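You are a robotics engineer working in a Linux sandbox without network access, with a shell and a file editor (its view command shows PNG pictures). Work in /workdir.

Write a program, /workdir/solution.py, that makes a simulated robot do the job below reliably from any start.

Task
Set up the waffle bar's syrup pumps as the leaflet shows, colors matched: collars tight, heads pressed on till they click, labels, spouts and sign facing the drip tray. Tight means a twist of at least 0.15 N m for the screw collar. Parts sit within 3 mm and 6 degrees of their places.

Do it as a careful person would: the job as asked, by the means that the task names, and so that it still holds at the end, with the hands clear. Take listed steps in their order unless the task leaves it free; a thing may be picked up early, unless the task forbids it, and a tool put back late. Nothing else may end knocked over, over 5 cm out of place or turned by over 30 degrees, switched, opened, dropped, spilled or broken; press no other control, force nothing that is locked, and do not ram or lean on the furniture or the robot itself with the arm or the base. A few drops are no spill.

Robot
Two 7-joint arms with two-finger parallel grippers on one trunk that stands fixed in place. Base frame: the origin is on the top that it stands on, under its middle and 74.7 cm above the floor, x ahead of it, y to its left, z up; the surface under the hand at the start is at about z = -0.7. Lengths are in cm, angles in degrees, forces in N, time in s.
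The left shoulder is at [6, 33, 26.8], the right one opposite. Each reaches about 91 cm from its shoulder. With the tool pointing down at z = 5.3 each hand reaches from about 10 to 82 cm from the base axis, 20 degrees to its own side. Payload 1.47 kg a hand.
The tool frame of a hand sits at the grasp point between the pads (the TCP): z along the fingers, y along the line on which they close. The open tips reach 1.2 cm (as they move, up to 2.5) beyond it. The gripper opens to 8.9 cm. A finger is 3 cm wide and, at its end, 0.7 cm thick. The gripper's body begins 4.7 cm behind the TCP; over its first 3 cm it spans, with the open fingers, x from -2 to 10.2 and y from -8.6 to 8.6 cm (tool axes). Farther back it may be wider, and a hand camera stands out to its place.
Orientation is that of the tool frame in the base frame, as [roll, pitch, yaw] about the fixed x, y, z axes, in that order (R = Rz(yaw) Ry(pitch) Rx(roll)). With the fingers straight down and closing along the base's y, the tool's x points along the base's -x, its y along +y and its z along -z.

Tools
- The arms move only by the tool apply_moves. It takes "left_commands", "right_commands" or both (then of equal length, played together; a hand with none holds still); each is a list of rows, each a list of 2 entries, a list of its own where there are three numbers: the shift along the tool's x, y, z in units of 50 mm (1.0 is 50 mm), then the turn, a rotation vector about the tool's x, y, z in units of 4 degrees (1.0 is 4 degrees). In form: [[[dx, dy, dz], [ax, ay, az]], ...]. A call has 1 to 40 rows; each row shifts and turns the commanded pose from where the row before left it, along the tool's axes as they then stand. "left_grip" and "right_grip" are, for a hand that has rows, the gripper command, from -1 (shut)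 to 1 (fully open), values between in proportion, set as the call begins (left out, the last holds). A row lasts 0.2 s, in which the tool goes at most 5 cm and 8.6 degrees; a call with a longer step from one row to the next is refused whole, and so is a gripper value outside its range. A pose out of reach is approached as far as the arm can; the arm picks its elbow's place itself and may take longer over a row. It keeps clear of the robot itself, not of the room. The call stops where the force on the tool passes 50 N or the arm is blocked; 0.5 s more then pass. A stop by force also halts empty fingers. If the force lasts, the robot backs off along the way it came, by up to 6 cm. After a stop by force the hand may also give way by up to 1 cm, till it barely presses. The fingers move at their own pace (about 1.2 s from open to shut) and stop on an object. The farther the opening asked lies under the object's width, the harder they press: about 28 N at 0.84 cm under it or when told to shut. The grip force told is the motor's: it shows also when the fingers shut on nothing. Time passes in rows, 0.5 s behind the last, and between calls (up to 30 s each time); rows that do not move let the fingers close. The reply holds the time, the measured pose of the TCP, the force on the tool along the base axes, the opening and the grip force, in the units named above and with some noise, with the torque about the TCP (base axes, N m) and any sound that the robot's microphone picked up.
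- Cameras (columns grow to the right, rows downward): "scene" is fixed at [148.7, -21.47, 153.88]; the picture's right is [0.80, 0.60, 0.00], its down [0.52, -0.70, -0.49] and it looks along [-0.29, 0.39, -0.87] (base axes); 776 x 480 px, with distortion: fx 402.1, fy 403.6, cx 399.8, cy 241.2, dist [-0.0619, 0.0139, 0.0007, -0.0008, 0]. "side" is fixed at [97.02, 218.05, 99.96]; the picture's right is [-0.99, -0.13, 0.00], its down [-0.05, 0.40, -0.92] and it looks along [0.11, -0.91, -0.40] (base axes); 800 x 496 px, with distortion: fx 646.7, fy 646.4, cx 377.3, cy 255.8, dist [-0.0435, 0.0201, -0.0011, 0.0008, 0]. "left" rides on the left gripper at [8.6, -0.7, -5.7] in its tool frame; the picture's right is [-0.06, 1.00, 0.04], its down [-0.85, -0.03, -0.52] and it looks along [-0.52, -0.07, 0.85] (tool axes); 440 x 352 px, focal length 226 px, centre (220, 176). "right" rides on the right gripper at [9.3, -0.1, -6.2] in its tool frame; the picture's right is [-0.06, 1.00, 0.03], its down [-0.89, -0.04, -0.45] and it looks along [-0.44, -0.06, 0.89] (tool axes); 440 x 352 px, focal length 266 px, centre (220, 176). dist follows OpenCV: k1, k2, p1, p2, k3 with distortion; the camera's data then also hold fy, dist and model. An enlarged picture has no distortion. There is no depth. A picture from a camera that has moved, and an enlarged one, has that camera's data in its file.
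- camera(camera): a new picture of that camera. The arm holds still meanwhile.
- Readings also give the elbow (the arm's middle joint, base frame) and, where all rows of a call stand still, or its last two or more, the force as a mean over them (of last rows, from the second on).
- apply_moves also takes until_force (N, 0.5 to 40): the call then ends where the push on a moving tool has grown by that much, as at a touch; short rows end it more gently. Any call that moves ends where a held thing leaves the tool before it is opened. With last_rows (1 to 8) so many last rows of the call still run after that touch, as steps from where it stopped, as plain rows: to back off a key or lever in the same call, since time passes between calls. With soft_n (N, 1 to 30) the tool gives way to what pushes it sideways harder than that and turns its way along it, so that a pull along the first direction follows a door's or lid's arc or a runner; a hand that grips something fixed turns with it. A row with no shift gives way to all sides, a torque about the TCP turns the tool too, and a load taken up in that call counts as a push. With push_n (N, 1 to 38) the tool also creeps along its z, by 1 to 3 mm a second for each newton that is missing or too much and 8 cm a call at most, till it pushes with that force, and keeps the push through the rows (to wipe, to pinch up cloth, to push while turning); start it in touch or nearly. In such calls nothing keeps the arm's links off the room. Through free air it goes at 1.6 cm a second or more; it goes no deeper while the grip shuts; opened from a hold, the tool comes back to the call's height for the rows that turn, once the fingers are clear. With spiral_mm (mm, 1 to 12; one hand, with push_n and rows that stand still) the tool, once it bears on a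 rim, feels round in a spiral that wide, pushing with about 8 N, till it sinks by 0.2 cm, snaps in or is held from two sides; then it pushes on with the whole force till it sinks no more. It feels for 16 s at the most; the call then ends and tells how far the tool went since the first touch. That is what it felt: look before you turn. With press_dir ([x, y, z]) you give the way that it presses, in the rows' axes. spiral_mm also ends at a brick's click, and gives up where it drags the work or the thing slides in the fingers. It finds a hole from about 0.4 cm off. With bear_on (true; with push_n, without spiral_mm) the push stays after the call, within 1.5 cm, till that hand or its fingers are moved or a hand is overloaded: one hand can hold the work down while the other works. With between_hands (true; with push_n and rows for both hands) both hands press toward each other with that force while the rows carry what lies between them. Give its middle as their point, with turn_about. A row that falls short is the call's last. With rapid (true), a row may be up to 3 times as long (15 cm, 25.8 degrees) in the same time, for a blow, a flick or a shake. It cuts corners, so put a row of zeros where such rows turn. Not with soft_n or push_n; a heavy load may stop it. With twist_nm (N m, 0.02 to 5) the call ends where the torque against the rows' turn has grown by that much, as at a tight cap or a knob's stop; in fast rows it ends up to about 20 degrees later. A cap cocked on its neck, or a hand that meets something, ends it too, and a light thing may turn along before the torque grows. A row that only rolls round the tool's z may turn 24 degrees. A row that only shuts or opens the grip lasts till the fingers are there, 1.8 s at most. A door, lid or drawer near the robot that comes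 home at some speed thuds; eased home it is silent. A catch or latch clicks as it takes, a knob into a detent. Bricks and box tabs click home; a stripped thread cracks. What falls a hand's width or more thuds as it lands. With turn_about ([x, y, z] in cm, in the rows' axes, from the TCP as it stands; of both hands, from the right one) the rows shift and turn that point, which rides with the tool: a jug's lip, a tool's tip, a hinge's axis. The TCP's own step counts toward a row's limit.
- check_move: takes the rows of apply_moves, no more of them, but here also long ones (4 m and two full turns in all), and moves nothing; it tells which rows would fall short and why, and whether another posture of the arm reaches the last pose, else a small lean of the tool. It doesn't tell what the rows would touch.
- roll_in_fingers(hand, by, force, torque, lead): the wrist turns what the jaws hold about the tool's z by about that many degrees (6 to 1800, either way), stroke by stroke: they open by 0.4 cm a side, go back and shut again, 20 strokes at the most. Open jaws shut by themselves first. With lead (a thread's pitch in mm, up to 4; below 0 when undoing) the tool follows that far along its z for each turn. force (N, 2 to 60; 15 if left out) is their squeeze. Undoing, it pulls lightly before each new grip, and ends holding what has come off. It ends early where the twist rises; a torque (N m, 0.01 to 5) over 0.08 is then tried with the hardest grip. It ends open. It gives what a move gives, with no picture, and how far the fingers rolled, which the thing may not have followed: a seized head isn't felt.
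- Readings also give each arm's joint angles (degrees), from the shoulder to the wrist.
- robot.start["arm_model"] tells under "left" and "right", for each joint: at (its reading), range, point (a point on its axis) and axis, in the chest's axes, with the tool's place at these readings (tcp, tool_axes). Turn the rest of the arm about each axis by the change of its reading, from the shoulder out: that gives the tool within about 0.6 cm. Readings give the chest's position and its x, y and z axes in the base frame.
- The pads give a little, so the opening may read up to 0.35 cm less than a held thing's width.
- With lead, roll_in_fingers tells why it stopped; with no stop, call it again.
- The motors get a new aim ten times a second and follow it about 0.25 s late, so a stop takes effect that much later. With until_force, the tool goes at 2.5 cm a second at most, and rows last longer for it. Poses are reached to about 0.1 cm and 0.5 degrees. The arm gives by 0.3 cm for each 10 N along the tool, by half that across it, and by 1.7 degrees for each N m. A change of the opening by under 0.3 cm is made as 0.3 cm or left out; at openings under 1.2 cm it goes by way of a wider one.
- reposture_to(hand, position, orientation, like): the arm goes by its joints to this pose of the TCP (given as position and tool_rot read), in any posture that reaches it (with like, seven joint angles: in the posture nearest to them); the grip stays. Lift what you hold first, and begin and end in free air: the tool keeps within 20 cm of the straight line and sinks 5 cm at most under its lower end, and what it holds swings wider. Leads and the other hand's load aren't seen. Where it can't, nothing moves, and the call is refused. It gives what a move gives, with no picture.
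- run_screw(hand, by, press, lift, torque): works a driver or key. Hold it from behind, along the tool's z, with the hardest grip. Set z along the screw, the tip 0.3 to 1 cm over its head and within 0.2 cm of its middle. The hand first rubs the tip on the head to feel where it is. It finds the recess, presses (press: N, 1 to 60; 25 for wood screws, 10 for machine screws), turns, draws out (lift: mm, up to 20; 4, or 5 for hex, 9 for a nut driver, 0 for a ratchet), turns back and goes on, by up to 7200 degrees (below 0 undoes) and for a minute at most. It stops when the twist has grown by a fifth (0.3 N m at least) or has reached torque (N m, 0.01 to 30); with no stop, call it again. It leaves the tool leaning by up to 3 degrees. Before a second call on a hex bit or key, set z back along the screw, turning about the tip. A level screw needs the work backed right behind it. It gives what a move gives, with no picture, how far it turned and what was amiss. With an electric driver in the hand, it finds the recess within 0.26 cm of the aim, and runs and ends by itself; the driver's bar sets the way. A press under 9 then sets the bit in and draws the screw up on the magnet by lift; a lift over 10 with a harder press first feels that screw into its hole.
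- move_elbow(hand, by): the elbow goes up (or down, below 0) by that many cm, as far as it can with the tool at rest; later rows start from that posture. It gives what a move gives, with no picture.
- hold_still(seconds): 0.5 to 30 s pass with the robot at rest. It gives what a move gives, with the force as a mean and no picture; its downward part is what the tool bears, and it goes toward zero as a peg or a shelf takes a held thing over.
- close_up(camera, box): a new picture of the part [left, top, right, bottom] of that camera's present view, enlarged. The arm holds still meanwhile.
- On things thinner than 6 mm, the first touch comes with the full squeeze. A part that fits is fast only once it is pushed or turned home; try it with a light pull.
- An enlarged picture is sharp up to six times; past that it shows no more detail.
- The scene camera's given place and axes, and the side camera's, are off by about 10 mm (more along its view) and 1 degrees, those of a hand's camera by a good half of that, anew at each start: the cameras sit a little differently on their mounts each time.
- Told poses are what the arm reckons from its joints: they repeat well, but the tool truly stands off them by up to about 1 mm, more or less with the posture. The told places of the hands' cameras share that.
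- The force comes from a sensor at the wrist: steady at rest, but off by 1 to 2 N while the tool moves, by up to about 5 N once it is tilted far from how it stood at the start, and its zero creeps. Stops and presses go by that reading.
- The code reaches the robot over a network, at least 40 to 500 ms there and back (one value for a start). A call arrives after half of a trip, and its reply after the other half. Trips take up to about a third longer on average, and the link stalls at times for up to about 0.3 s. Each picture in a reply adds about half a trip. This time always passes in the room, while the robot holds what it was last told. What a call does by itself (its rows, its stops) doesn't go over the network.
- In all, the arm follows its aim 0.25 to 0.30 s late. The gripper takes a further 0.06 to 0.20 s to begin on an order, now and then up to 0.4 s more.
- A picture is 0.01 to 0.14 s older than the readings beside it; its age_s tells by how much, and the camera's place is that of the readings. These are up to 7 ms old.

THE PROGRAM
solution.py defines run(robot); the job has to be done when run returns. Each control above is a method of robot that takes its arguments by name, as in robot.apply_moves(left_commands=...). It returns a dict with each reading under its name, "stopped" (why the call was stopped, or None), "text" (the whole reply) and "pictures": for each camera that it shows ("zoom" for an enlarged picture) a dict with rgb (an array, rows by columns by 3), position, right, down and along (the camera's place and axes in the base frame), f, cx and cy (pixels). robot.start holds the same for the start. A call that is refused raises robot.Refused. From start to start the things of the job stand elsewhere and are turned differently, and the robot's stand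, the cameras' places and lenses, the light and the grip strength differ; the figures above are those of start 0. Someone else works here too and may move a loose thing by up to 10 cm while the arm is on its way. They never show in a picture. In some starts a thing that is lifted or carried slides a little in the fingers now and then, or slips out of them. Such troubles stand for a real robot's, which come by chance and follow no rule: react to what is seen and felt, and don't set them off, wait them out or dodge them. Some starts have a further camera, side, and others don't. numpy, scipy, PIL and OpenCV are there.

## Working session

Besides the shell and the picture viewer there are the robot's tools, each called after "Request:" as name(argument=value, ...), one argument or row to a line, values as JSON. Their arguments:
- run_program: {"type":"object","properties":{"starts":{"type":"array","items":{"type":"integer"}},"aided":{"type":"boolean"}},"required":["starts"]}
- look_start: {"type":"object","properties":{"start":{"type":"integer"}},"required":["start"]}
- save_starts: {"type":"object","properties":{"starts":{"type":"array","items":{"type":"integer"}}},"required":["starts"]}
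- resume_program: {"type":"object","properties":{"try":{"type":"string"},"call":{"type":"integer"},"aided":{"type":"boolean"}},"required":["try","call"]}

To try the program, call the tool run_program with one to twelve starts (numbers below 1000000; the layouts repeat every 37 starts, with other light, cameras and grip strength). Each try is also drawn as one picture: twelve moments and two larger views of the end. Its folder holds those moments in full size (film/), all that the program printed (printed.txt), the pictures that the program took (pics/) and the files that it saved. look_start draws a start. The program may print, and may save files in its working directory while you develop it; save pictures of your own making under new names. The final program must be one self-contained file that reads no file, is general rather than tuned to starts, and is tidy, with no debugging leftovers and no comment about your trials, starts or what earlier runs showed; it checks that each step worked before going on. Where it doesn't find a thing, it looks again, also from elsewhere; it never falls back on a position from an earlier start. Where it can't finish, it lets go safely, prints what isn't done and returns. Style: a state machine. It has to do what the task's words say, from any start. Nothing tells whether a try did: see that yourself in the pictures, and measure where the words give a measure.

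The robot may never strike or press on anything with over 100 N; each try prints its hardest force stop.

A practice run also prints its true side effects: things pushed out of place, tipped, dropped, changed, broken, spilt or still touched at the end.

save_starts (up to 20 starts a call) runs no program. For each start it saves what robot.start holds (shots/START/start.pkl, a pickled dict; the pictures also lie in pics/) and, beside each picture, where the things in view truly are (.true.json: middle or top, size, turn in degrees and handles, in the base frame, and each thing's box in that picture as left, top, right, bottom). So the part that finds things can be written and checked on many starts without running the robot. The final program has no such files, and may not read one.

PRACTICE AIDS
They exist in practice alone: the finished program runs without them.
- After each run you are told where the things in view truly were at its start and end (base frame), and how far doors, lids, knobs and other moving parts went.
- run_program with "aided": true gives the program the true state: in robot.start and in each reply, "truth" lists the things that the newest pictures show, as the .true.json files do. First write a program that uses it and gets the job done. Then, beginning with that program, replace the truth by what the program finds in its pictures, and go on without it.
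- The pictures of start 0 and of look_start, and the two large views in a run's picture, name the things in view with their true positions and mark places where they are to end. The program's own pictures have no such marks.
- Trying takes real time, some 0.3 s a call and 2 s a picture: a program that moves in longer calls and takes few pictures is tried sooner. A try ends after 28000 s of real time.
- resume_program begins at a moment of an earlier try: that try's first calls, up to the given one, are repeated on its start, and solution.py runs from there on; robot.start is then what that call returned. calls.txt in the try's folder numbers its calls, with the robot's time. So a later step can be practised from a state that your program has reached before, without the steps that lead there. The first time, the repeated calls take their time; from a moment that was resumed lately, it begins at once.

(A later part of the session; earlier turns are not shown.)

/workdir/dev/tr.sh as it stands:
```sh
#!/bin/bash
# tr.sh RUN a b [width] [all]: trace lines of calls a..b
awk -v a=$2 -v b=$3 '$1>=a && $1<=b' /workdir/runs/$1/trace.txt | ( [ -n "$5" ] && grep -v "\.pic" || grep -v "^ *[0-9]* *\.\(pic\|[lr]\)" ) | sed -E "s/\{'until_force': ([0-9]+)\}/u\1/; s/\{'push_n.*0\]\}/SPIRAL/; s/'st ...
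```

Request:
run_program(
  starts=[259,260,261,262,263,264,265,266,267,268,269,278],
  aided=true,
)

```text
start 259: the program ran to its end; ended at 1318 s after 678 calls; force stops 1, the hardest at 50 N; side effects: none; picture: runs/029_start259/film.png
truly, at the start (base frame, cm): maple syrup crock middle [33.7, -31.9, 3.8], turned -36.0 degrees; blueberry syrup crock middle [58.5, -36.6, 3.8], turned -59.0 degrees; strawberry syrup crock middle [52.7, -19.5, 4.6], turned 95.0 degrees; pump barrel middle [32.1, 38.9, 0.9], turned 45.0 degrees; pump barrel middle [34.2, 32.3, 1.1], turned 25.0 degrees; pump barrel middle [44.7, 40.8, 1.1], turned 18.0 degrees; long drip tray middle [63.6, -17.1, 1.0], turned 95.0 degrees; drip grate middle [61.2, 11.8, 0.8], turned 95.0 degrees; waffle bar sign middle [43.8, -27.2, 5.5], turned -85.0 degrees; screw collar middle [68.4, 14.1, 0.9], turned 134.0 degrees; screw collar middle [42.4, 33.3, 0.9], turned 91.0 degrees; screw collar middle [49.1, 47.8, 0.9], turned 50.0 degrees; orange pump head middle [56.1, 39.6, 1.3], turned -94.0 degrees; blue pump head middle [42.7, 47.3, 1.3], turned 109.0 degrees; red pump head middle [64.6, 41.5, 1.3], turned 103.0 degrees; syrup caddy middle [45.3, 8.2, 2.0], turned 95.0 degrees
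truly, at the end (base frame, cm): maple syrup crock middle [42.5, -4.3, 5.8], turned 96.0 degrees; blueberry syrup crock middle [41.8, 4.1, 5.8], turned 96.0 degrees; strawberry syrup crock middle [41.1, 12.7, 5.8], turned 95.0 degrees; pump barrel middle [41.1, 12.6, 8.8], turned -33.0 degrees; pump barrel middle [42.5, -4.3, 8.8], turned -76.0 degrees; pump barrel middle [41.8, 4.2, 8.8], turned -47.0 degrees; long drip tray middle [49.8, 4.7, 1.7], turned 95.0 degrees; drip grate middle [49.9, 4.7, 2.7], turned 95.0 degrees; waffle bar sign middle [40.4, 20.8, 6.9], turned 95.0 degrees; screw collar middle [41.1, 12.7, 10.2], turned -130.0 degrees; screw collar middle [41.8, 4.1, 10.2], turned -86.0 degrees; screw collar middle [42.5, -4.3, 10.2], turned -86.0 degrees; orange pump head middle [44.5, -4.2, 13.7], turned 94.0 degrees; blue pump head middle [43.8, 4.4, 13.7], turned 95.0 degrees; red pump head middle [43.1, 12.8, 13.7], turned 95.0 degrees
The syrup pumps are set up.
mem 252 calls 678 pics 200 real 2148s cpu 155s

start 260: the program ran to its end; ended at 1417 s after 681 calls; force stops 0; side effects: none; picture: runs/029_start260/film.png
truly, at the start (base frame, cm): maple syrup crock middle [25.5, -30.8, 3.6], turned -7.0 degrees; blueberry syrup crock middle [60.3, -49.7, 3.6], turned 115.0 degrees; strawberry syrup crock middle [30.9, -44.5, 4.1], turned -162.0 degrees; pump barrel middle [36.8, 30.3, 0.7], turned 21.0 degrees; pump barrel middle [44.2, 27.6, 5.0], turned -23.0 degrees; pump barrel middle [41.4, 40.2, 0.2], turned 97.0 degrees; long drip tray middle [57.1, -30.3, 0.8], turned 84.0 degrees; drip grate middle [60.1, -1.4, 0.6], turned 84.0 degrees; waffle bar sign middle [35.8, -36.5, 5.3], turned -96.0 degrees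; screw collar middle [50.3, 20.5, 0.7], turned 58.0 degrees; screw collar middle [58.6, 28.9, 0.7], turned 89.0 degrees; screw collar middle [54.6, 40.2, -0.1], turned -178.0 degrees; orange pump head middle [62.1, 21.7, 1.1], turned 2.0 degrees; blue pump head middle [66.6, 40.5, 0.3], turned -88.0 degrees; red pump head middle [64.9, -4.2, 1.1], turned -17.0 degrees; syrup caddy middle [43.9, -1.9, 1.8], turned 84.0 degrees
truly, at the end (base frame, cm): maple syrup crock middle [38.7, -13.8, 5.6], turned 84.0 degrees; blueberry syrup crock middle [39.6, -5.4, 5.6], turned 84.0 degrees; strawberry syrup crock middle [40.5, 3.2, 5.6], turned 84.0 degrees; pump barrel middle [39.6, -5.3, 8.6], turned -60.0 degrees; pump barrel middle [38.6, -13.9, 8.6], turned 61.0 degrees; pump barrel middle [40.5, 3.2, 8.6], turned -79.0 degrees; long drip tray middle [47.5, -6.3, 1.5], turned -96.0 degrees; drip grate middle [47.6, -6.4, 2.5], turned -96.0 degrees; waffle bar sign middle [41.4, 11.3, 6.7], turned 83.0 degrees; screw collar middle [38.7, -13.8, 10.0], turned 170.0 degrees; screw collar middle [39.6, -5.4, 10.0], turned -30.0 degrees; screw collar middle [40.5, 3.2, 10.0], turned -151.0 degrees; orange pump head middle [40.6, -14.1, 13.5], turned 84.0 degrees; blue pump head middle [41.6, -5.6, 13.5], turned 83.0 degrees; red pump head middle [42.5, 3.0, 13.5], turned 83.0 degrees
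tray: the part slipped out of the fingers
The syrup pumps are set up.
mem 252 calls 681 pics 203 real 2347s cpu 150s

start 261: the program ran to its end; ended at 1834 s after 849 calls; force stops 0; side effects: none; picture: runs/029_start261/film.png
truly, at the start (base frame, cm): maple syrup crock middle [35.9, -11.2, 4.9], turned 106.0 degrees; blueberry syrup crock middle [29.1, -27.7, 4.1], turned 21.0 degrees; strawberry syrup crock middle [46.6, -33.5, 4.1], turned -90.0 degrees; pump barrel middle [68.4, 38.6, 0.9], turned -89.0 degrees; pump barrel middle [40.8, 44.7, 1.5], turned 165.0 degrees; pump barrel middle [43.8, 56.9, 0.7], turned 54.0 degrees; long drip tray middle [60.7, -14.9, 1.3], turned 92.0 degrees; drip grate middle [59.7, 14.1, 1.1], turned 92.0 degrees; waffle bar sign middle [40.4, -24.0, 5.8], turned 92.0 degrees; screw collar middle [65.3, 30.7, 1.2], turned -117.0 degrees; screw collar middle [43.5, 37.5, 1.2], turned -149.0 degrees; screw collar middle [35.4, 36.3, 1.2], turned 132.0 degrees; orange pump head middle [57.8, 42.3, 1.6], turned -113.0 degrees; blue pump head middle [34.2, 52.2, 1.6], turned -147.0 degrees; red pump head middle [57.8, 33.7, 1.6], turned 67.0 degrees; syrup bar leaflet middle [19.6, 4.7, 12.9], turned 91.0 degrees
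truly, at the end (base frame, cm): maple syrup crock middle [40.2, -1.1, 6.1], turned 92.0 degrees; blueberry syrup crock middle [40.0, 7.4, 6.1], turned 92.0 degrees; strawberry syrup crock middle [39.7, 16.0, 6.1], turned 92.0 degrees; pump barrel middle [40.0, 7.4, 9.1], turned -121.0 degrees; pump barrel middle [40.3, -1.1, 9.1], turned -55.0 degrees; pump barrel middle [39.7, 16.0, 9.1], turned -95.0 degrees; long drip tray middle [47.9, 7.7, 2.0], turned -88.0 degrees; drip grate middle [48.0, 7.8, 3.0], turned 92.0 degrees; waffle bar sign middle [39.4, 24.1, 7.2], turned 91.0 degrees; screw collar middle [40.0, 7.4, 10.5], turned 129.0 degrees; screw collar middle [40.2, -1.1, 10.5], turned 153.0 degrees; screw collar middle [39.7, 16.0, 10.5], turned 119.0 degrees; orange pump head middle [42.3, -1.0, 14.0], turned 92.0 degrees; blue pump head middle [42.0, 7.5, 14.0], turned 92.0 degrees; red pump head middle [41.7, 16.0, 14.0], turned 92.0 degrees
grate: the part does not sit right
orange pump's crock: the part slipped out of the fingers
orange pump's crock: the part is not where it was
orange pump's crock: the fingers met something
orange pump's crock: the fingers met something
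The syrup pumps are set up.
mem 300 calls 849 pics 270 real 2755s cpu 261s

start 262: the program ran to its end; ended at 1367 s after 711 calls; force stops 0; side effects: none; picture: runs/029_start262/film.png
truly, at the start (base frame, cm): maple syrup crock middle [24.5, -27.1, 4.4], turned -164.0 degrees; blueberry syrup crock middle [34.1, -27.0, 5.2], turned -57.0 degrees; strawberry syrup crock middle [45.2, -30.9, 5.2], turned 88.0 degrees; pump barrel middle [33.6, 18.8, 1.8], turned 162.0 degrees; pump barrel middle [53.6, 20.7, 1.8], turned -80.0 degrees; pump barrel middle [42.0, 35.6, 1.8], turned 44.0 degrees; long drip tray middle [56.2, -29.8, 1.6], turned 88.0 degrees; drip grate middle [57.3, -0.8, 1.4], turned 88.0 degrees; waffle bar sign middle [35.4, -37.6, 6.1], turned 86.0 degrees; screw collar middle [33.4, 31.0, 1.5], turned -72.0 degrees; screw collar middle [49.2, 25.0, 1.5], turned -51.0 degrees; screw collar middle [61.3, 37.5, 1.4], turned 98.0 degrees; orange pump head middle [54.6, 26.3, 2.0], turned -111.0 degrees; blue pump head middle [53.2, 36.6, 2.0], turned 93.0 degrees; red pump head middle [65.2, 19.4, 2.0], turned 90.0 degrees; syrup caddy middle [41.0, -2.5, 2.6], turned 88.0 degrees
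truly, at the end (base frame, cm): maple syrup crock middle [36.7, -14.6, 6.4], turned 89.0 degrees; blueberry syrup crock middle [37.0, -6.2, 6.4], turned 88.0 degrees; strawberry syrup crock middle [37.3, 2.3, 6.4], turned 88.0 degrees; pump barrel middle [37.0, -6.2, 9.4], turned -119.0 degrees; pump barrel middle [36.7, -14.6, 9.4], turned -20.0 degrees; pump barrel middle [37.4, 2.3, 9.4], turned 110.0 degrees; long drip tray middle [45.0, -6.6, 2.3], turned 88.0 degrees; drip grate middle [45.1, -6.7, 3.3], turned -92.0 degrees; waffle bar sign middle [37.7, 10.6, 7.5], turned 88.0 degrees; screw collar middle [36.7, -14.6, 10.8], turned 149.0 degrees; screw collar middle [37.0, -6.2, 10.8], turned 129.0 degrees; screw collar middle [37.3, 2.3, 10.8], turned -163.0 degrees; orange pump head middle [38.7, -14.7, 14.3], turned 88.0 degrees; blue pump head middle [39.0, -6.3, 14.3], turned 88.0 degrees; red pump head middle [39.4, 2.2, 14.4], turned 89.0 degrees
blue pump's crock: the part is not where it was
orange pump's head: the part does not sit right
The syrup pumps are set up.
mem 252 calls 711 pics 207 real 2209s cpu 144s

start 263: the program ran to its end; ended at 1459 s after 648 calls; force stops 0; side effects: none; picture: runs/029_start263/film.png
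truly, at the start (base frame, cm): maple syrup crock middle [30.3, -36.2, 4.3], turned -106.0 degrees; blueberry syrup crock middle [28.8, -23.6, 3.9], turned -105.0 degrees; strawberry syrup crock middle [39.0, -17.7, 4.7], turned -82.0 degrees; pump barrel middle [32.7, 27.0, 0.5], turned 78.0 degrees; pump barrel middle [60.6, 35.6, 1.3], turned -97.0 degrees; pump barrel middle [66.2, 31.9, 1.3], turned -27.0 degrees; long drip tray middle [60.4, -24.4, 1.1], turned 84.0 degrees; drip grate middle [63.4, 4.4, 0.9], turned 84.0 degrees; waffle bar sign middle [39.1, -30.7, 5.6], turned -96.0 degrees; screw collar middle [71.3, 20.1, 1.0], turned -157.0 degrees; screw collar middle [42.6, 41.7, 1.0], turned -128.0 degrees; screw collar middle [58.7, 48.0, 0.2], turned -150.0 degrees; orange pump head middle [60.0, 22.9, 1.4], turned -93.0 degrees; blue pump head middle [53.3, 37.8, 1.4], turned -30.0 degrees; red pump head middle [73.1, 27.7, 1.4], turned 21.0 degrees; syrup caddy middle [47.1, 3.9, 2.1], turned 84.0 degrees
truly, at the end (base frame, cm): maple syrup crock middle [42.1, -8.5, 5.9], turned 86.0 degrees; blueberry syrup crock middle [42.8, -0.1, 5.9], turned 86.0 degrees; strawberry syrup crock middle [43.4, 8.4, 5.9], turned 85.0 degrees; pump barrel middle [43.4, 8.4, 8.9], turned 160.0 degrees; pump barrel middle [42.1, -8.5, 8.9], turned 4.0 degrees; pump barrel middle [42.9, -0.1, 8.9], turned -58.0 degrees; long drip tray middle [50.7, -0.5, 1.8], turned 85.0 degrees; drip grate middle [50.8, -0.4, 2.8], turned 85.0 degrees; waffle bar sign middle [44.2, 16.7, 7.0], turned 85.0 degrees; screw collar middle [42.1, -8.5, 10.3], turned 30.0 degrees; screw collar middle [42.8, -0.1, 10.3], turned -135.0 degrees; screw collar middle [43.4, 8.4,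 10.3], turned -13.0 degrees; orange pump head middle [44.1, -8.7, 13.8], turned 85.0 degrees; blue pump head middle [44.9, -0.2, 13.8], turned 85.0 degrees; red pump head middle [45.4, 8.3, 13.8], turned 86.0 degrees
The syrup pumps are set up.
mem 251 calls 648 pics 189 real 2319s cpu 149s

start 264: the program ran to its end; ended at 1291 s after 629 calls; force stops 1, the hardest at 50 N; side effects: none; picture: runs/029_start264/film.png
truly, at the start (base frame, cm): maple syrup crock middle [38.9, -21.0, 4.4], turned -9.0 degrees; blueberry syrup crock middle [43.6, -45.6, 3.6], turned 101.0 degrees; strawberry syrup crock middle [32.7, -33.6, 4.0], turned -173.0 degrees; pump barrel middle [34.7, 29.6, 0.4], turned -170.0 degrees; pump barrel middle [38.6, 42.6, 0.4], turned 150.0 degrees; pump barrel middle [62.6, 37.3, 1.0], turned -51.0 degrees; long drip tray middle [61.5, -26.6, 0.8], turned 89.0 degrees; drip grate middle [62.1, 2.4, 0.6], turned 89.0 degrees; waffle bar sign middle [40.8, -34.6, 5.3], turned -91.0 degrees; screw collar middle [68.4, 0.9, 0.7], turned -87.0 degrees; screw collar middle [47.0, 23.8, 0.7], turned 117.0 degrees; screw collar middle [56.9, 45.3, -0.1], turned 147.0 degrees; orange pump head middle [56.7, 37.5, 1.1], turned -35.0 degrees; blue pump head middle [46.8, 44.3, 0.3], turned -68.0 degrees; red pump head middle [61.3, 22.6, 1.1], turned 90.0 degrees; syrup caddy middle [45.9, 0.5, 1.8], turned 89.0 degrees
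truly, at the end (base frame, cm): maple syrup crock middle [41.8, -11.7, 5.6], turned 89.0 degrees; blueberry syrup crock middle [42.0, -3.2, 5.6], turned 90.0 degrees; strawberry syrup crock middle [42.2, 5.3, 5.6], turned 90.0 degrees; pump barrel middle [42.2, 5.3, 8.6], turned -124.0 degrees; pump barrel middle [42.0, -3.3, 8.6], turned -61.0 degrees; pump barrel middle [41.8, -11.7, 8.6], turned -34.0 degrees; long drip tray middle [50.0, -3.4, 1.5], turned -91.0 degrees; drip grate middle [50.1, -3.4, 2.5], turned 89.0 degrees; waffle bar sign middle [42.3, 13.5, 6.7], turned 89.0 degrees; screw collar middle [42.0, -3.2, 10.0], turned -113.0 degrees; screw collar middle [41.8, -11.7, 10.0], turned 78.0 degrees; screw collar middle [42.2, 5.3, 10.0], turned 104.0 degrees; orange pump head middle [43.8, -11.7, 13.5], turned 89.0 degrees; blue pump head middle [44.0, -3.3, 13.5], turned 89.0 degrees; red pump head middle [44.2, 5.2, 13.5], turned 89.0 degrees
The syrup pumps are set up.
mem 251 calls 629 pics 188 real 2083s cpu 140s

start 265: the program ran to its end; ended at 1443 s after 722 calls; force stops 0; side effects: none; picture: runs/029_start265/film.png
truly, at the start (base frame, cm): maple syrup crock middle [28.0, -33.4, 3.9], turned -19.0 degrees; blueberry syrup crock middle [44.4, -46.6, 3.9], turned -95.0 degrees; strawberry syrup crock middle [35.9, -45.6, 4.3], turned 33.0 degrees; pump barrel middle [37.2, 33.0, 0.4], turned 147.0 degrees; pump barrel middle [60.7, 38.0, 1.0], turned 36.0 degrees; pump barrel middle [68.6, 27.5, 1.2], turned 16.0 degrees; long drip tray middle [60.3, -29.7, 1.1], turned 85.0 degrees; drip grate middle [62.7, -0.8, 0.9], turned 85.0 degrees; waffle bar sign middle [39.2, -36.5, 5.6], turned -95.0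 degrees; screw collar middle [70.9, 19.1, 1.0], turned 27.0 degrees; screw collar middle [50.0, 22.9, 1.0], turned 133.0 degrees; screw collar middle [54.2, 36.2, 1.0], turned 116.0 degrees; orange pump head middle [49.6, 43.5, 0.6], turned -93.0 degrees; blue pump head middle [69.2, 8.7, 1.4], turned -164.0 degrees; red pump head middle [60.3, 25.7, 1.4], turned 32.0 degrees; syrup bar leaflet middle [25.1, 3.6, 12.6], turned 86.0 degrees
truly, at the end (base frame, cm): maple syrup crock middle [41.2, -14.5, 5.9], turned 85.0 degrees; blueberry syrup crock middle [42.0, -6.0, 5.9], turned 85.0 degrees; strawberry syrup crock middle [42.7, 2.5, 5.9], turned 85.0 degrees; pump barrel middle [42.8, 2.5, 8.9], turned 66.0 degrees; pump barrel middle [42.0, -6.0, 8.9], turned -95.0 degrees; pump barrel middle [41.2, -14.4, 8.9], turned -38.0 degrees; long drip tray middle [49.9, -6.7, 1.8], turned 85.0 degrees; drip grate middle [50.0, -6.8, 2.8], turned -95.0 degrees; waffle bar sign middle [43.4, 10.8, 7.0], turned 85.0 degrees; screw collar middle [42.7, 2.5, 10.3], turned 104.0 degrees; screw collar middle [41.2, -14.5, 10.3], turned -178.0 degrees; screw collar middle [42.0, -6.0, 10.3], turned 129.0 degrees; orange pump head middle [43.2, -14.7, 13.8], turned 82.0 degrees; blue pump head middle [44.0, -6.2, 13.8], turned 85.0 degrees; red pump head middle [44.7, 2.3, 13.8], turned 86.0 degrees
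orange pump's crock: the part does not go in
orange pump's crock: the part does not go in
blue pump's head: the part is not where it was
The syrup pumps are set up.
mem 250 calls 722 pics 216 real 2300s cpu 157s

start 266: the program ran to its end; ended at 1292 s after 654 calls; force stops 2, the hardest at 50 N; side effects: none; picture: runs/029_start266/film.png
truly, at the start (base frame, cm): maple syrup crock middle [35.1, -19.1, 4.9], turned -24.0 degrees; blueberry syrup crock middle [32.4, -35.9, 4.1], turned -7.0 degrees; strawberry syrup crock middle [48.6, -20.0, 4.9], turned 88.0 degrees; pump barrel middle [26.7, 33.2, 0.7], turned -155.0 degrees; pump barrel middle [38.3, 49.3, 1.1], turned 129.0 degrees; pump barrel middle [57.2, 51.1, 0.6], turned -70.0 degrees; long drip tray middle [59.7, -18.8, 1.3], turned 88.0 degrees; drip grate middle [60.5, 10.2, 1.1], turned 88.0 degrees; waffle bar sign middle [38.9, -26.7, 5.8], turned -92.0 degrees; screw collar middle [64.9, 42.6, 1.2], turned -107.0 degrees; screw collar middle [61.4, 50.1, 0.4], turned -67.0 degrees; screw collar middle [48.4, 50.4, 0.8], turned 158.0 degrees; orange pump head middle [52.6, 35.9, 1.6], turned 123.0 degrees; blue pump head middle [66.4, 4.0, 1.6], turned -9.0 degrees; red pump head middle [50.6, 42.9, 1.6], turned 119.0 degrees; syrup bar leaflet middle [19.5, -2.3, 12.8], turned 91.0 degrees
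truly, at the end (base frame, cm): maple syrup crock middle [39.4, -3.9, 6.1], turned 87.0 degrees; blueberry syrup crock middle [39.8, 4.6, 6.1], turned 87.0 degrees; strawberry syrup crock middle [40.3, 13.1, 6.1], turned 88.0 degrees; pump barrel middle [39.9, 4.6, 9.1], turned -117.0 degrees; pump barrel middle [39.5, -3.8, 9.1], turned -68.0 degrees; pump barrel middle [40.3, 13.1, 9.1], turned -56.0 degrees; long drip tray middle [47.8, 4.2, 2.0], turned 87.0 degrees; drip grate middle [47.9, 4.3, 3.0], turned 87.0 degrees; waffle bar sign middle [40.6, 21.4, 7.2], turned 87.0 degrees; screw collar middle [39.4, -3.9, 10.4], turned 17.0 degrees; screw collar middle [40.3, 13.1, 10.4], turned 22.0 degrees; screw collar middle [39.8, 4.6, 10.4], turned 61.0 degrees; orange pump head middle [41.5, -4.0, 14.0], turned 86.0 degrees; blue pump head middle [41.9, 4.5, 14.0], turned 88.0 degrees; red pump head middle [42.3, 13.0, 14.0], turned 87.0 degrees; folded orange t-shirt middle [36.9, 53.4, -14.0]
The syrup pumps are set up.
mem 251 calls 654 pics 189 real 2103s cpu 141s

start 267: the program ran to its end; ended at 1609 s after 792 calls; force stops 0; side effects: none; picture: runs/029_start267/film.png
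truly, at the start (base frame, cm): maple syrup crock middle [29.8, -26.0, 3.7], turned -150.0 degrees; blueberry syrup crock middle [50.5, -28.9, 4.5], turned 86.0 degrees; strawberry syrup crock middle [45.7, -36.9, 4.0], turned -27.0 degrees; pump barrel middle [47.1, 28.0, 5.1], turned -171.0 degrees; pump barrel middle [53.2, 58.9, 0.3], turned -38.0 degrees; pump barrel middle [64.4, 49.7, 0.4], turned 123.0 degrees; long drip tray middle [62.1, -19.2, 0.9], turned 86.0 degrees; drip grate middle [63.9, 9.8, 0.7], turned 86.0 degrees; waffle bar sign middle [41.1, -26.3, 5.4], turned -94.0 degrees; screw collar middle [56.5, 28.5, 0.8], turned 169.0 degrees; screw collar middle [41.7, 46.9, 0.8], turned 70.0 degrees; screw collar middle [55.3, 36.3, 0.8], turned -35.0 degrees; orange pump head middle [68.2, 27.1, 1.2], turned 143.0 degrees; blue pump head middle [49.2, 54.3, 0.4], turned 170.0 degrees; red pump head middle [63.4, 41.1, 1.2], turned -119.0 degrees; syrup caddy middle [47.7, 8.6, 1.9], turned 86.0 degrees
truly, at the end (base frame, cm): maple syrup crock middle [43.0, -3.5, 5.7], turned 87.0 degrees; blueberry syrup crock middle [43.6, 5.1, 5.7], turned 87.0 degrees; strawberry syrup crock middle [44.1, 13.6, 5.7], turned 87.0 degrees; pump barrel middle [43.0, -3.5, 8.7], turned -90.0 degrees; pump barrel middle [44.2, 13.6, 8.7], turned 155.0 degrees; pump barrel middle [43.6, 5.2, 8.7], turned 52.0 degrees; long drip tray middle [51.6, 4.4, 1.6], turned 86.0 degrees; drip grate middle [51.6, 4.4, 2.6], turned 86.0 degrees; waffle bar sign middle [44.6, 21.7, 6.8], turned 86.0 degrees; screw collar middle [44.1, 13.6, 10.1], turned -108.0 degrees; screw collar middle [43.0, -3.5, 10.1], turned -1.0 degrees; screw collar middle [43.6, 5.1, 10.1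], turned -66.0 degrees; orange pump head middle [45.0, -3.6, 13.6], turned 87.0 degrees; blue pump head middle [45.6, 5.0, 13.6], turned 86.0 degrees; red pump head middle [46.2, 13.5, 13.6], turned 87.0 degrees; folded orange t-shirt middle [41.6, 53.9, -14.4]
grate: the part does not go in
grate: the caddy is not where it was
grate: the part slipped out of the fingers
blue pump's barrel: the part slipped out of the fingers
blue pump's head: the part slipped out of the fingers
The syrup pumps are set up.
mem 251 calls 792 pics 228 real 2583s cpu 192s

start 268: the program ran to its end; ended at 1444 s after 774 calls; force stops 0; side effects: none; picture: runs/029_start268/film.png
truly, at the start (base frame, cm): maple syrup crock middle [66.1, -20.9, 4.6], turned -168.0 degrees; blueberry syrup crock middle [25.4, -35.9, 3.8], turned 24.0 degrees; strawberry syrup crock middle [46.5, -29.8, 4.6], turned 84.0 degrees; pump barrel middle [42.0, 19.9, 5.2], turned -32.0 degrees; pump barrel middle [61.7, 40.4, 0.4], turned 12.0 degrees; pump barrel middle [55.6, 37.4, 1.1], turned -79.0 degrees; long drip tray middle [57.6, -29.4, 1.0], turned 84.0 degrees; drip grate middle [60.6, -0.6, 0.8], turned 84.0 degrees; waffle bar sign middle [36.4, -35.8, 5.5], turned -96.0 degrees; screw collar middle [52.8, 19.7, 0.9], turned -24.0 degrees; screw collar middle [38.0, 26.8, 0.9], turned 114.0 degrees; screw collar middle [50.5, 27.1, 0.9], turned -43.0 degrees; orange pump head middle [41.8, 44.0, 0.6], turned 95.0 degrees; blue pump head middle [63.0, 30.0, 1.4], turned 20.0 degrees; red pump head middle [66.8, 15.6, 1.4], turned 176.0 degrees; syrup caddy middle [44.3, -1.2, 2.0], turned 84.0 degrees
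truly, at the end (base frame, cm): maple syrup crock middle [39.3, -12.9, 5.8], turned 85.0 degrees; blueberry syrup crock middle [40.1, -4.6, 5.8], turned 84.0 degrees; strawberry syrup crock middle [41.0, 4.0, 5.8], turned 84.0 degrees; pump barrel middle [39.3, -12.9, 8.8], turned -113.0 degrees; pump barrel middle [41.0, 4.1, 8.8], turned -14.0 degrees; pump barrel middle [40.1, -4.6, 8.8], turned -32.0 degrees; long drip tray middle [48.1, -5.3, 1.7], turned 84.0 degrees; drip grate middle [48.0, -5.3, 2.7], turned 84.0 degrees; waffle bar sign middle [41.7, 12.1, 6.9], turned 85.0 degrees; screw collar middle [41.0, 4.0, 10.2], turned 12.0 degrees; screw collar middle [40.1, -4.6, 10.2], turned -18.0 degrees; screw collar middle [39.3, -12.9, 10.2], turned 111.0 degrees; orange pump head middle [41.3, -13.1, 13.7], turned 84.0 degrees; blue pump head middle [42.1, -4.8, 13.7], turned 84.0 degrees; red pump head middle [42.9, 3.9, 13.7], turned 84.0 degrees
red pump's barrel: the part slipped out of the fingers
red pump's head: the part slipped out of the fingers
The syrup pumps are set up.
mem 252 calls 774 pics 228 real 2294s cpu 161s

start 269: the program ran to its end; ended at 1329 s after 673 calls; force stops 0; side effects: none; picture: runs/029_start269/film.png
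truly, at the start (base frame, cm): maple syrup crock middle [41.7, -20.2, 5.1], turned 39.0 degrees; blueberry syrup crock middle [40.4, -39.4, 4.6], turned 28.0 degrees; strawberry syrup crock middle [53.2, -20.8, 5.1], turned 95.0 degrees; pump barrel middle [65.0, 35.3, 1.6], turned -96.0 degrees; pump barrel middle [41.8, 30.6, 1.6], turned 176.0 degrees; pump barrel middle [40.2, 38.3, 5.7], turned -110.0 degrees; long drip tray middle [64.0, -18.4, 1.5], turned 95.0 degrees; drip grate middle [61.6, 10.5, 1.3], turned 95.0 degrees; waffle bar sign middle [44.3, -28.6, 6.0], turned -85.0 degrees; screw collar middle [51.5, 27.0, 1.4], turned 66.0 degrees; screw collar middle [49.5, 47.5, 1.4], turned -168.0 degrees; screw collar middle [38.4, 44.5, 1.4], turned -174.0 degrees; orange pump head middle [47.3, 34.8, 1.8], turned -28.0 degrees; blue pump head middle [61.6, 41.1, 1.8], turned -145.0 degrees; red pump head middle [70.4, 17.4, 1.0], turned 15.0 degrees; syrup caddy middle [45.7, 6.9, 2.5], turned 95.0 degrees
truly, at the end (base frame, cm): maple syrup crock middle [42.9, -5.8, 6.3], turned 95.0 degrees; blueberry syrup crock middle [42.3, 2.7, 6.3], turned 95.0 degrees; strawberry syrup crock middle [41.5, 11.2, 6.3], turned 95.0 degrees; pump barrel middle [41.5, 11.1, 9.3], turned -17.0 degrees; pump barrel middle [42.2, 2.8, 9.3], turned -66.0 degrees; pump barrel middle [42.9, -5.8, 9.3], turned 94.0 degrees; long drip tray middle [50.2, 3.4, 2.2], turned 95.0 degrees; drip grate middle [50.3, 3.3, 3.2], turned -85.0 degrees; waffle bar sign middle [40.7, 19.5, 7.4], turned 95.0 degrees; screw collar middle [42.3, 2.7, 10.7], turned 41.0 degrees; screw collar middle [41.5, 11.2, 10.7], turned -87.0 degrees; screw collar middle [42.9, -5.8, 10.7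], turned -48.0 degrees; orange pump head middle [44.9, -5.6, 14.2], turned 95.0 degrees; blue pump head middle [44.2, 2.9, 14.2], turned 95.0 degrees; red pump head middle [43.5, 11.3, 14.2], turned 95.0 degrees; folded orange t-shirt middle [31.2, 49.4, -13.8]
grate: the fingers met something
blue pump's head: the part does not sit right
The syrup pumps are set up.
mem 251 calls 673 pics 201 real 2123s cpu 152s

start 278: the program ran to its end; ended at 1861 s after 692 calls; force stops 0; side effects: none; picture: runs/029_start278/film.png
truly, at the start (base frame, cm): maple syrup crock middle [40.1, -18.0, 4.7], turned -100.0 degrees; blueberry syrup crock middle [54.2, -37.4, 3.9], turned -31.0 degrees; strawberry syrup crock middle [50.9, -19.8, 4.7], turned 97.0 degrees; pump barrel middle [28.2, 41.4, 1.0], turned 156.0 degrees; pump barrel middle [35.7, 37.2, 1.3], turned -67.0 degrees; pump barrel middle [48.2, 43.0, 1.3], turned -163.0 degrees; long drip tray middle [61.6, -17.0, 1.1], turned 97.0 degrees; drip grate middle [58.3, 11.8, 0.9], turned 97.0 degrees; waffle bar sign middle [42.3, -27.8, 5.6], turned -83.0 degrees; screw collar middle [41.4, 27.5, 1.0], turned 101.0 degrees; screw collar middle [51.5, 53.2, 0.2], turned -41.0 degrees; screw collar middle [36.7, 38.1, 4.2], turned -110.0 degrees; orange pump head middle [49.7, 35.6, 1.4], turned 72.0 degrees; blue pump head middle [44.0, 48.1, 1.4], turned 158.0 degrees; red pump head middle [58.7, 37.4, 1.4], turned 81.0 degrees; syrup caddy middle [42.5, 7.7, 2.1], turned 97.0 degrees
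truly, at the end (base frame, cm): maple syrup crock middle [40.1, -4.9, 5.9], turned 98.0 degrees; blueberry syrup crock middle [39.1, 3.6, 5.9], turned 96.0 degrees; strawberry syrup crock middle [38.1, 11.9, 5.9], turned 97.0 degrees; pump barrel middle [38.1, 11.8, 8.9], turned 142.0 degrees; pump barrel middle [39.0, 3.5, 8.9], turned -144.0 degrees; pump barrel middle [40.1, -4.9, 8.9], turned -80.0 degrees; long drip tray middle [47.0, 4.6, 1.8], turned 97.0 degrees; drip grate middle [47.1, 4.7, 2.8], turned -83.0 degrees; waffle bar sign middle [42.3, -27.8, 5.6], turned -83.0 degrees; screw collar middle [40.1, -4.9, 10.3], turned -127.0 degrees; screw collar middle [39.1, 3.6, 10.3], turned -3.0 degrees; screw collar middle [38.2, 11.8, 11.5], turned 50.0 degrees; orange pump head middle [49.7, 35.6, 1.4], turned 72.0 degrees; blue pump head middle [43.9, 48.1, 1.4], turned 157.0 degrees; red pump head middle [58.7, 37.4, 1.4], turned 81.0 degrees
grate: the part slipped out of the fingers
blue pump's barrel: the part does not go in
blue pump's barrel: the part does not go in
red pump's collar: the part does not go in
red pump's collar: the collar does not come tight
red pump's collar: there is no way to grasp the part
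red pump's collar: there is no way to grasp the part
red pump's collar: there is no way to grasp the part
red pump's collar: there is no way to grasp the part
red pump's collar: the fingers did not get the part
Not done: red pump's collar, orange pump's head, blue pump's head, red pump's head, sign.
mem 300 calls 692 pics 234 real 3031s cpu 456s
```

```bash
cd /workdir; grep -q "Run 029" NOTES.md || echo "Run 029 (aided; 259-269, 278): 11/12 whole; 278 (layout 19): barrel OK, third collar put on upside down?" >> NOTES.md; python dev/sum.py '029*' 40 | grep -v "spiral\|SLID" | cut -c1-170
```

```text
# 029_start259 The syrup pumps are set up. mem 252 calls 678 pics 200 real 2148s cpu 155s
    626 red head/press: {'stopped': 'the force on the tool passed its limit at 50 N (the readings are from after the stop)', 'heard': 'snap'}
# 029_start260 The syrup pumps are set up. mem 252 calls 681 pics 203 real 2347s cpu 150s
    59 tray/pick: {'stopped': 'the held thing left the tool'}
    59 tray/pick:  the part slipped out of the fingers
# 029_start261 The syrup pumps are set up. mem 300 calls 849 pics 270 real 2755s cpu 261s
    110 grate/check:  the part does not sit right
    134 orange crock/carry_over: {'stopped': 'the held thing left the tool'}
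    134 orange crock/carry_over:  the part slipped out of the fingers
    144 orange crock: seek
    189 orange crock: seek
    261 orange crock/pick:  the part is not where it was
    355 orange crock/pick:  the fingers met something
    372 orange crock/pick:  the fingers met something
    392 orange crock: hand_over
# 029_start262 The syrup pumps are set up. mem 252 calls 711 pics 207 real 2209s cpu 144s
    158 blue crock/pick:  the part is not where it was
    291 blue barrel/carry_over: REFUSED 5.    2.  100.   47.  114. -141.] it found no way there; nothing moved
    526 orange head/check:  the part does not sit right
    622 red head/locate: {'the left upper arm leant on something, up to 14 N': ''}
    624 red head/pick: {'the left upper arm leant on something, up to 8 N': ''}
    625 red head/pick: {'the left upper arm leant on something, up to 9 N': ''}
    626 red head/pick: {'the left upper arm leant on something, up to 9 N': ''}
# 029_start263 The syrup pumps are set up. mem 251 calls 648 pics 189 real 2319s cpu 149s
# 029_start264 The syrup pumps are set up. mem 251 calls 629 pics 188 real 2083s cpu 140s
    523 blue head/press: {'stopped': 'the force on the tool passed its limit at 50 N (the readings are from after the stop)', 'heard': 'snap'}
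# 029_start265 The syrup pumps are set up. mem 250 calls 722 pics 216 real 2300s cpu 157s
    139 orange crock/insert:  the part does not go in
    153 orange crock/insert:  the part does not go in
    153 orange crock: put_down
    560 blue head/pick:  the part is not where it was
# 029_start266 The syrup pumps are set up. mem 251 calls 654 pics 189 real 2103s cpu 141s
    230 orange barrel/carry_over: REFUSED 9.    6.   80.   51.  114. -132.] it found no way there; nothing moved
    485 orange head/press: {'stopped': 'the force on the tool passed its limit at 50 N (the readings are from after the stop)', 'heard': 'snap'}
    601 red head/press: {'stopped': 'the force on the tool passed its limit at 50 N (the readings are from after the stop)', 'heard': 'snap'}
# 029_start267 The syrup pumps are set up. mem 251 calls 792 pics 228 real 2583s cpu 192s
    101 grate/insert:  the part does not go in
    108 grate/recover:  the caddy is not where it was
    108 grate: put_down
    138 grate/carry_over: {'stopped': 'the held thing left the tool', 'stopped (left hand)': 'the held thing left the tool'}
    138 grate/carry_over:  the part slipped out of the fingers
    334 blue barrel/carry_over: {'stopped': 'the held thing left the tool'}
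    334 blue barrel/carry_over:  the part slipped out of the fingers
    608 blue head/carry_over: {'stopped': 'the held thing left the tool', 'stopped (left hand)': 'the held thing left the tool'}
    608 blue head/carry_over:  the part slipped out of the fingers
    634 blue head: hand_over
# 029_start268 The syrup pumps are set up. mem 252 calls 774 pics 228 real 2294s cpu 161s
    303 red barrel/carry_over: {'stopped': 'the held thing left the tool', 'heard': 'thud', 'stopped (left hand)': 'the held thing left the tool'}
    303 red barrel/carry_over:  the part slipped out of the fingers
    487 orange head: hand_over
    621 red head/carry_over: {'stopped': 'the held thing left the tool'}
    621 red head/carry_over:  the part slipped out of the fingers
    647 red head: hand_over
    647 red head: put_down
    671 red head: hand_over
# 029_start269 The syrup pumps are set up. mem 251 calls 673 pics 201 real 2123s cpu 152s
    90 grate/pick:  the fingers met something
    571 blue head/check:  the part does not sit right
# 029_start278 Not done: red pump's collar, orange pump's head, blue pump's head, red pump's head, sign. mem 300 calls 692 pics 234 real 3031s cpu 456s
    55 None: seek
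    129 grate/carry_over: {'stopped': 'the held thing left the tool'}
    129 grate/carry_over:  the part slipped out of the fingers
    333 blue barrel/insert:  the part does not go in
    336 blue barrel/recover: {'heard': 'thud'}
    348 blue barrel/insert:  the part does not go in
    348 blue barrel: put_down
    516 red collar: seek
    589 red collar/insert:  the part does not go in
    589 red collar: put_down
    633 red collar/tighten:  the collar does not come tight
    648 red collar/plan:  there is no way to grasp the part
    655 red collar/plan:  there is no way to grasp the part
    661 red collar/plan:  there is no way to grasp the part
    667 red collar/plan:  there is no way to grasp the part
    688 red collar/pick:  the fingers did not get the part
```

```bash
cd /workdir && dev/tr.sh 029_start278 500 692 200 | grep -A60 "locate \[red collar" | grep -v "misfit\|plan_pick.*inf\|== choose\|== recover" | head -70
```

```text
 566 == locate [red collar] left 2112s
 572 search collar [1.02] [64.58 18.73 0.26] z[0. 0. 1.] yaw-9.5 ERR[-0.02 0.03 0.06] tilt 0.2/180 yaw -176.0 0.7s
 572 refine collar [64.58 18.73 0.17] z[0. 0. 1.] yaw-9.5 ERR[-0.02 0.03 -0.03] tilt 0.0/180 yaw -176.0
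 572 == plan [red collar] left 2123s
 572 plan_pick left 0.5 [64.58 18.73 2.85] z[-0. -0. -1.] yaw-0.0 5.93 6.0s
 572 == pick [red collar] left 2129s
 576 fit pick 1 share 0.40 [-0.08 -0.01 0.01] 0.1
 576 fit pick 3 share 0.66 [-0. -0. 0.09] 1.2
 576 refine collar [64.58 18.73 0.17] z[0. 0. 1.] yaw-0.0 ERR[-0.02 0.03 -0.03] tilt 0.0/180 yaw -176.0
 581 fit __init__ 1 share 0.41 [-0.04 -0. 0.12] 0.1
 582 == carry_over [red collar] left 2154s
 585 caddy 1 share 0.80 [-0.01 -0.02] 0.0 stray 0.03 ERR[-0.07 0.08 -0.03] tilt 0.0/0 yaw 97.0
 586 hold 0.63 0.7 vs grasp [-0.03 0. -0.07] [0. 0. 0.] ERR[-0.08 0.01 -0.03] tilt 0.1/180 yaw -132.0
 587 == insert [red collar] left 2166s
 588 !l apply 40 u4 [38.2, 12.16, 13.2] [179.9, 0.0, 36.7] F [0.0, 0.1, 0.5] w 3.72 {'TOUCH'}
 588 above 1.12
 589 !l apply 4 SPIRAL [38.3, 11.92, 13.18] [-179.9, -0.5, 36.9] F [-3.6, 1.4, 9.1] w 3.67 {'the left tool went since the first touch': [0.03, -0.15, -0.02]}
 589 above 1.1
 589 TROUBLE the part does not go in
 589 == put_down [red collar] left 2256s
 593 !l apply 21 u4 [58.75, 24.98, 2.73] [179.9, -0.3, 0.0] F [-0.1, -0.1, 0.6] w 3.67 {'TOUCH'}
 595 == locate [red collar] left 2297s
 603 search collar [1.05] [58.68 25. 0.27] z[0.01 0. 1. ] yaw-3.8 ERR[-0.01 0.1 0.07] tilt 0.3/180 yaw -167.0 0.7s
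 603 refine collar [58.69 25. 0.18] z[0. 0. 1.] yaw-3.8 ERR[-0.01 0.1 -0.02] tilt 0.0/180 yaw -167.0
 603 == plan [red collar] left 2311s
 603 plan_pick left 0.5 [58.69 25. 2.85] z[-0. -0. -1.] yaw-0.0 5.93 7.4s
 603 == pick [red collar] left 2318s
 607 fit pick 1 share 0.46 [-0.04 -0.01 0.01] 0.1
 607 fit pick 3 share 0.65 [-0. -0. 0.1] 3.7
 607 refine collar [58.69 24.99 0.18] z[0. 0. 1.] yaw-0.0 ERR[-0.01 0.09 -0.02] tilt 0.0/180 yaw -167.0
 612 fit __init__ 1 share 0.41 [-0.02 -0. 0.1 ] 0.2
 613 == carry_over [red collar] left 2343s
 616 caddy 1 share 0.80 [-0.03 -0. ] 0.0 stray 0.04 ERR[-0.09 0.1 -0.03] tilt 0.0/0 yaw 97.0
 617 hold SLID 0.08 0.71 vs grasp [-0.11 -0. -0.27] [0. 0.1 0. ] ERR[-0.13 -0.06 -0.1 ] tilt 0.1/180 yaw -128.0
 619 caddy 1 share 0.81 [0.03 0. ] 0.0 stray 0.04 ERR[-0.04 0.11 -0.03] tilt 0.0/0 yaw 97.0
 620 hold 0.68 0.73 vs grasp [-0.11 -0. -0.27] [0. 0.1 0. ] ERR[-0.11 -0.02 -0.12] tilt 0.1/180 yaw -128.0
 621 == insert [red collar] left 2359s
 622 !l apply 40 u4 [38.23, 12.15, 14.83] [179.9, 0.0, 36.9] F [-0.2, -0.2, 0.3] w 3.67 {'TOUCH'}
 622 above 2.95
 623 !l apply 4 SPIRAL [38.16, 11.89, 12.96] [-179.9, 0.3, 36.9] F [-0.1, -0.3, 0.4] w 3.67 {'it sank and bears again, or is held from two sides', 'the left tool went since the first touch': [-0.15, -
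 623 above 1.08
 625 == tighten [red collar] left 2390s
 629 !l roll_ 0 {'by': 540, 'force': 15, 'torque': 0.25, 'lead': 3} [38.14, 11.84, 12.74] [179.9, 0.0, -150.3] F [-0.1, -0.3, 0.1] w 5.64 {'fingers rolled': 540.0, 'strokes': 4}
 630 !l roll_ 0 {'by': 540, 'force': 15, 'torque': 0.25, 'lead': 3} [37.99, 11.8, 12.65] [179.6, 0.1, -150.5] F [0.0, -0.4, 0.0] w 5.56 {'fingers rolled': 540.0, 'strokes': 4}
 631 !l roll_ 0 {'by': 540, 'force': 15, 'torque': 0.25, 'lead': 3} [38.05, 11.83, 12.51] [179.9, 0.5, -150.3] F [-0.2, -0.6, -0.1] w 5.64 {'fingers rolled': 540.0, 'strokes': 4}
 633 TROUBLE the collar does not come tight
 633 == locate [red collar] left 2656s
 641 search collar [0.86, 0.14, 0.0] [44.64 7.11 3.71] z[0.11 -0.93 0.36] yaw-148.8 ERR[5.63 2.77 -6.31] tilt 68.9/0 yaw -3.0 2.2s
 648 search collar [0.46, 0.41, 0.31] [45.85 11.13 1.86] z[0.12 -0.96 0.26] yaw11.2 ERR[7.74 -1.43 -9.43] tilt 75.1/180 yaw 50.0 4.4s
 648 refine collar [46.05 11.06 1.97] z[0.16 -0.93 0.34] yaw15.0 ERR[7.98 -1.48 -9.25] tilt 69.9/180 yaw 50.0
 648 == plan [red collar] left 2687s
 648 plan_pick left 4.3 [42.69 6.37 3.41] z[-0.13 0.75 -0.64] yaw99.0 5.93 2.4s
 648 TROUBLE there is no way to grasp the part
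 648 == locate [red collar] left 2709s
 655 search collar [0.58, 0.18] [46.64 10.3 1.88] z[0.1 -0.76 0.65] yaw77.7 ERR[7.62 6.09 -7.9 ] tilt 49.8/0 yaw -3.0 4.6s
 655 refine collar [46.72 10.35 1.86] z[0.09 -0.77 0.63] yaw77.2 ERR[7.69 6.13 -7.94] tilt 51.0/0 yaw -3.0
 655 == plan [red collar] left 2747s
 655 plan_pick left 2.5 [42.56 6.83 3.74] z[-0.06 0.51 -0.86] yaw-84.1 5.93 1.1s
 655 TROUBLE there is no way to grasp the part
 655 == locate [red collar] left 2793s
 661 search collar [0.48, 0.29] [46.67 10.3 1.89] z[0.11 -0.77 0.63] yaw95.5 ERR[7.66 6.08 -7.9 ] tilt 50.9/0 yaw -3.0 5.1s
 661 refine collar [46.64 10.42 1.92] z[0.11 -0.8 0.59] yaw95.3 ERR[7.62 6.18 -7.91] tilt 53.8/0 yaw -3.0
 661 == plan [red collar] left 2829s
 661 plan_pick left 2.6 [42.59 6.75 3.71] z[-0.08 0.55 -0.83] yaw-83.3 5.93 1.1s
 661 TROUBLE there is no way to grasp the part
 661 == locate [red collar] left 2872s
 667 search collar [0.49, 0.35] [47.22 11.21 1.88] z[-0.01 -0.96 0.28] yaw138.3 ERR[9.01 -1.36 -9.4 ] tilt 74.0/180 yaw 50.0 4.6s
 667 refine collar [47.28 11.15 1.85] z[-0. -0.95 0.31] yaw135.4 ERR[9.08 -1.41 -9.4 ] tilt 72.0/180 yaw 50.0
 667 == plan [red collar] left 2908s
 667 plan_pick left 4.2 [42.44 6.3 3.35] z[-0. 0.79 -0.62] yaw89.0 5.93 1.6s
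```

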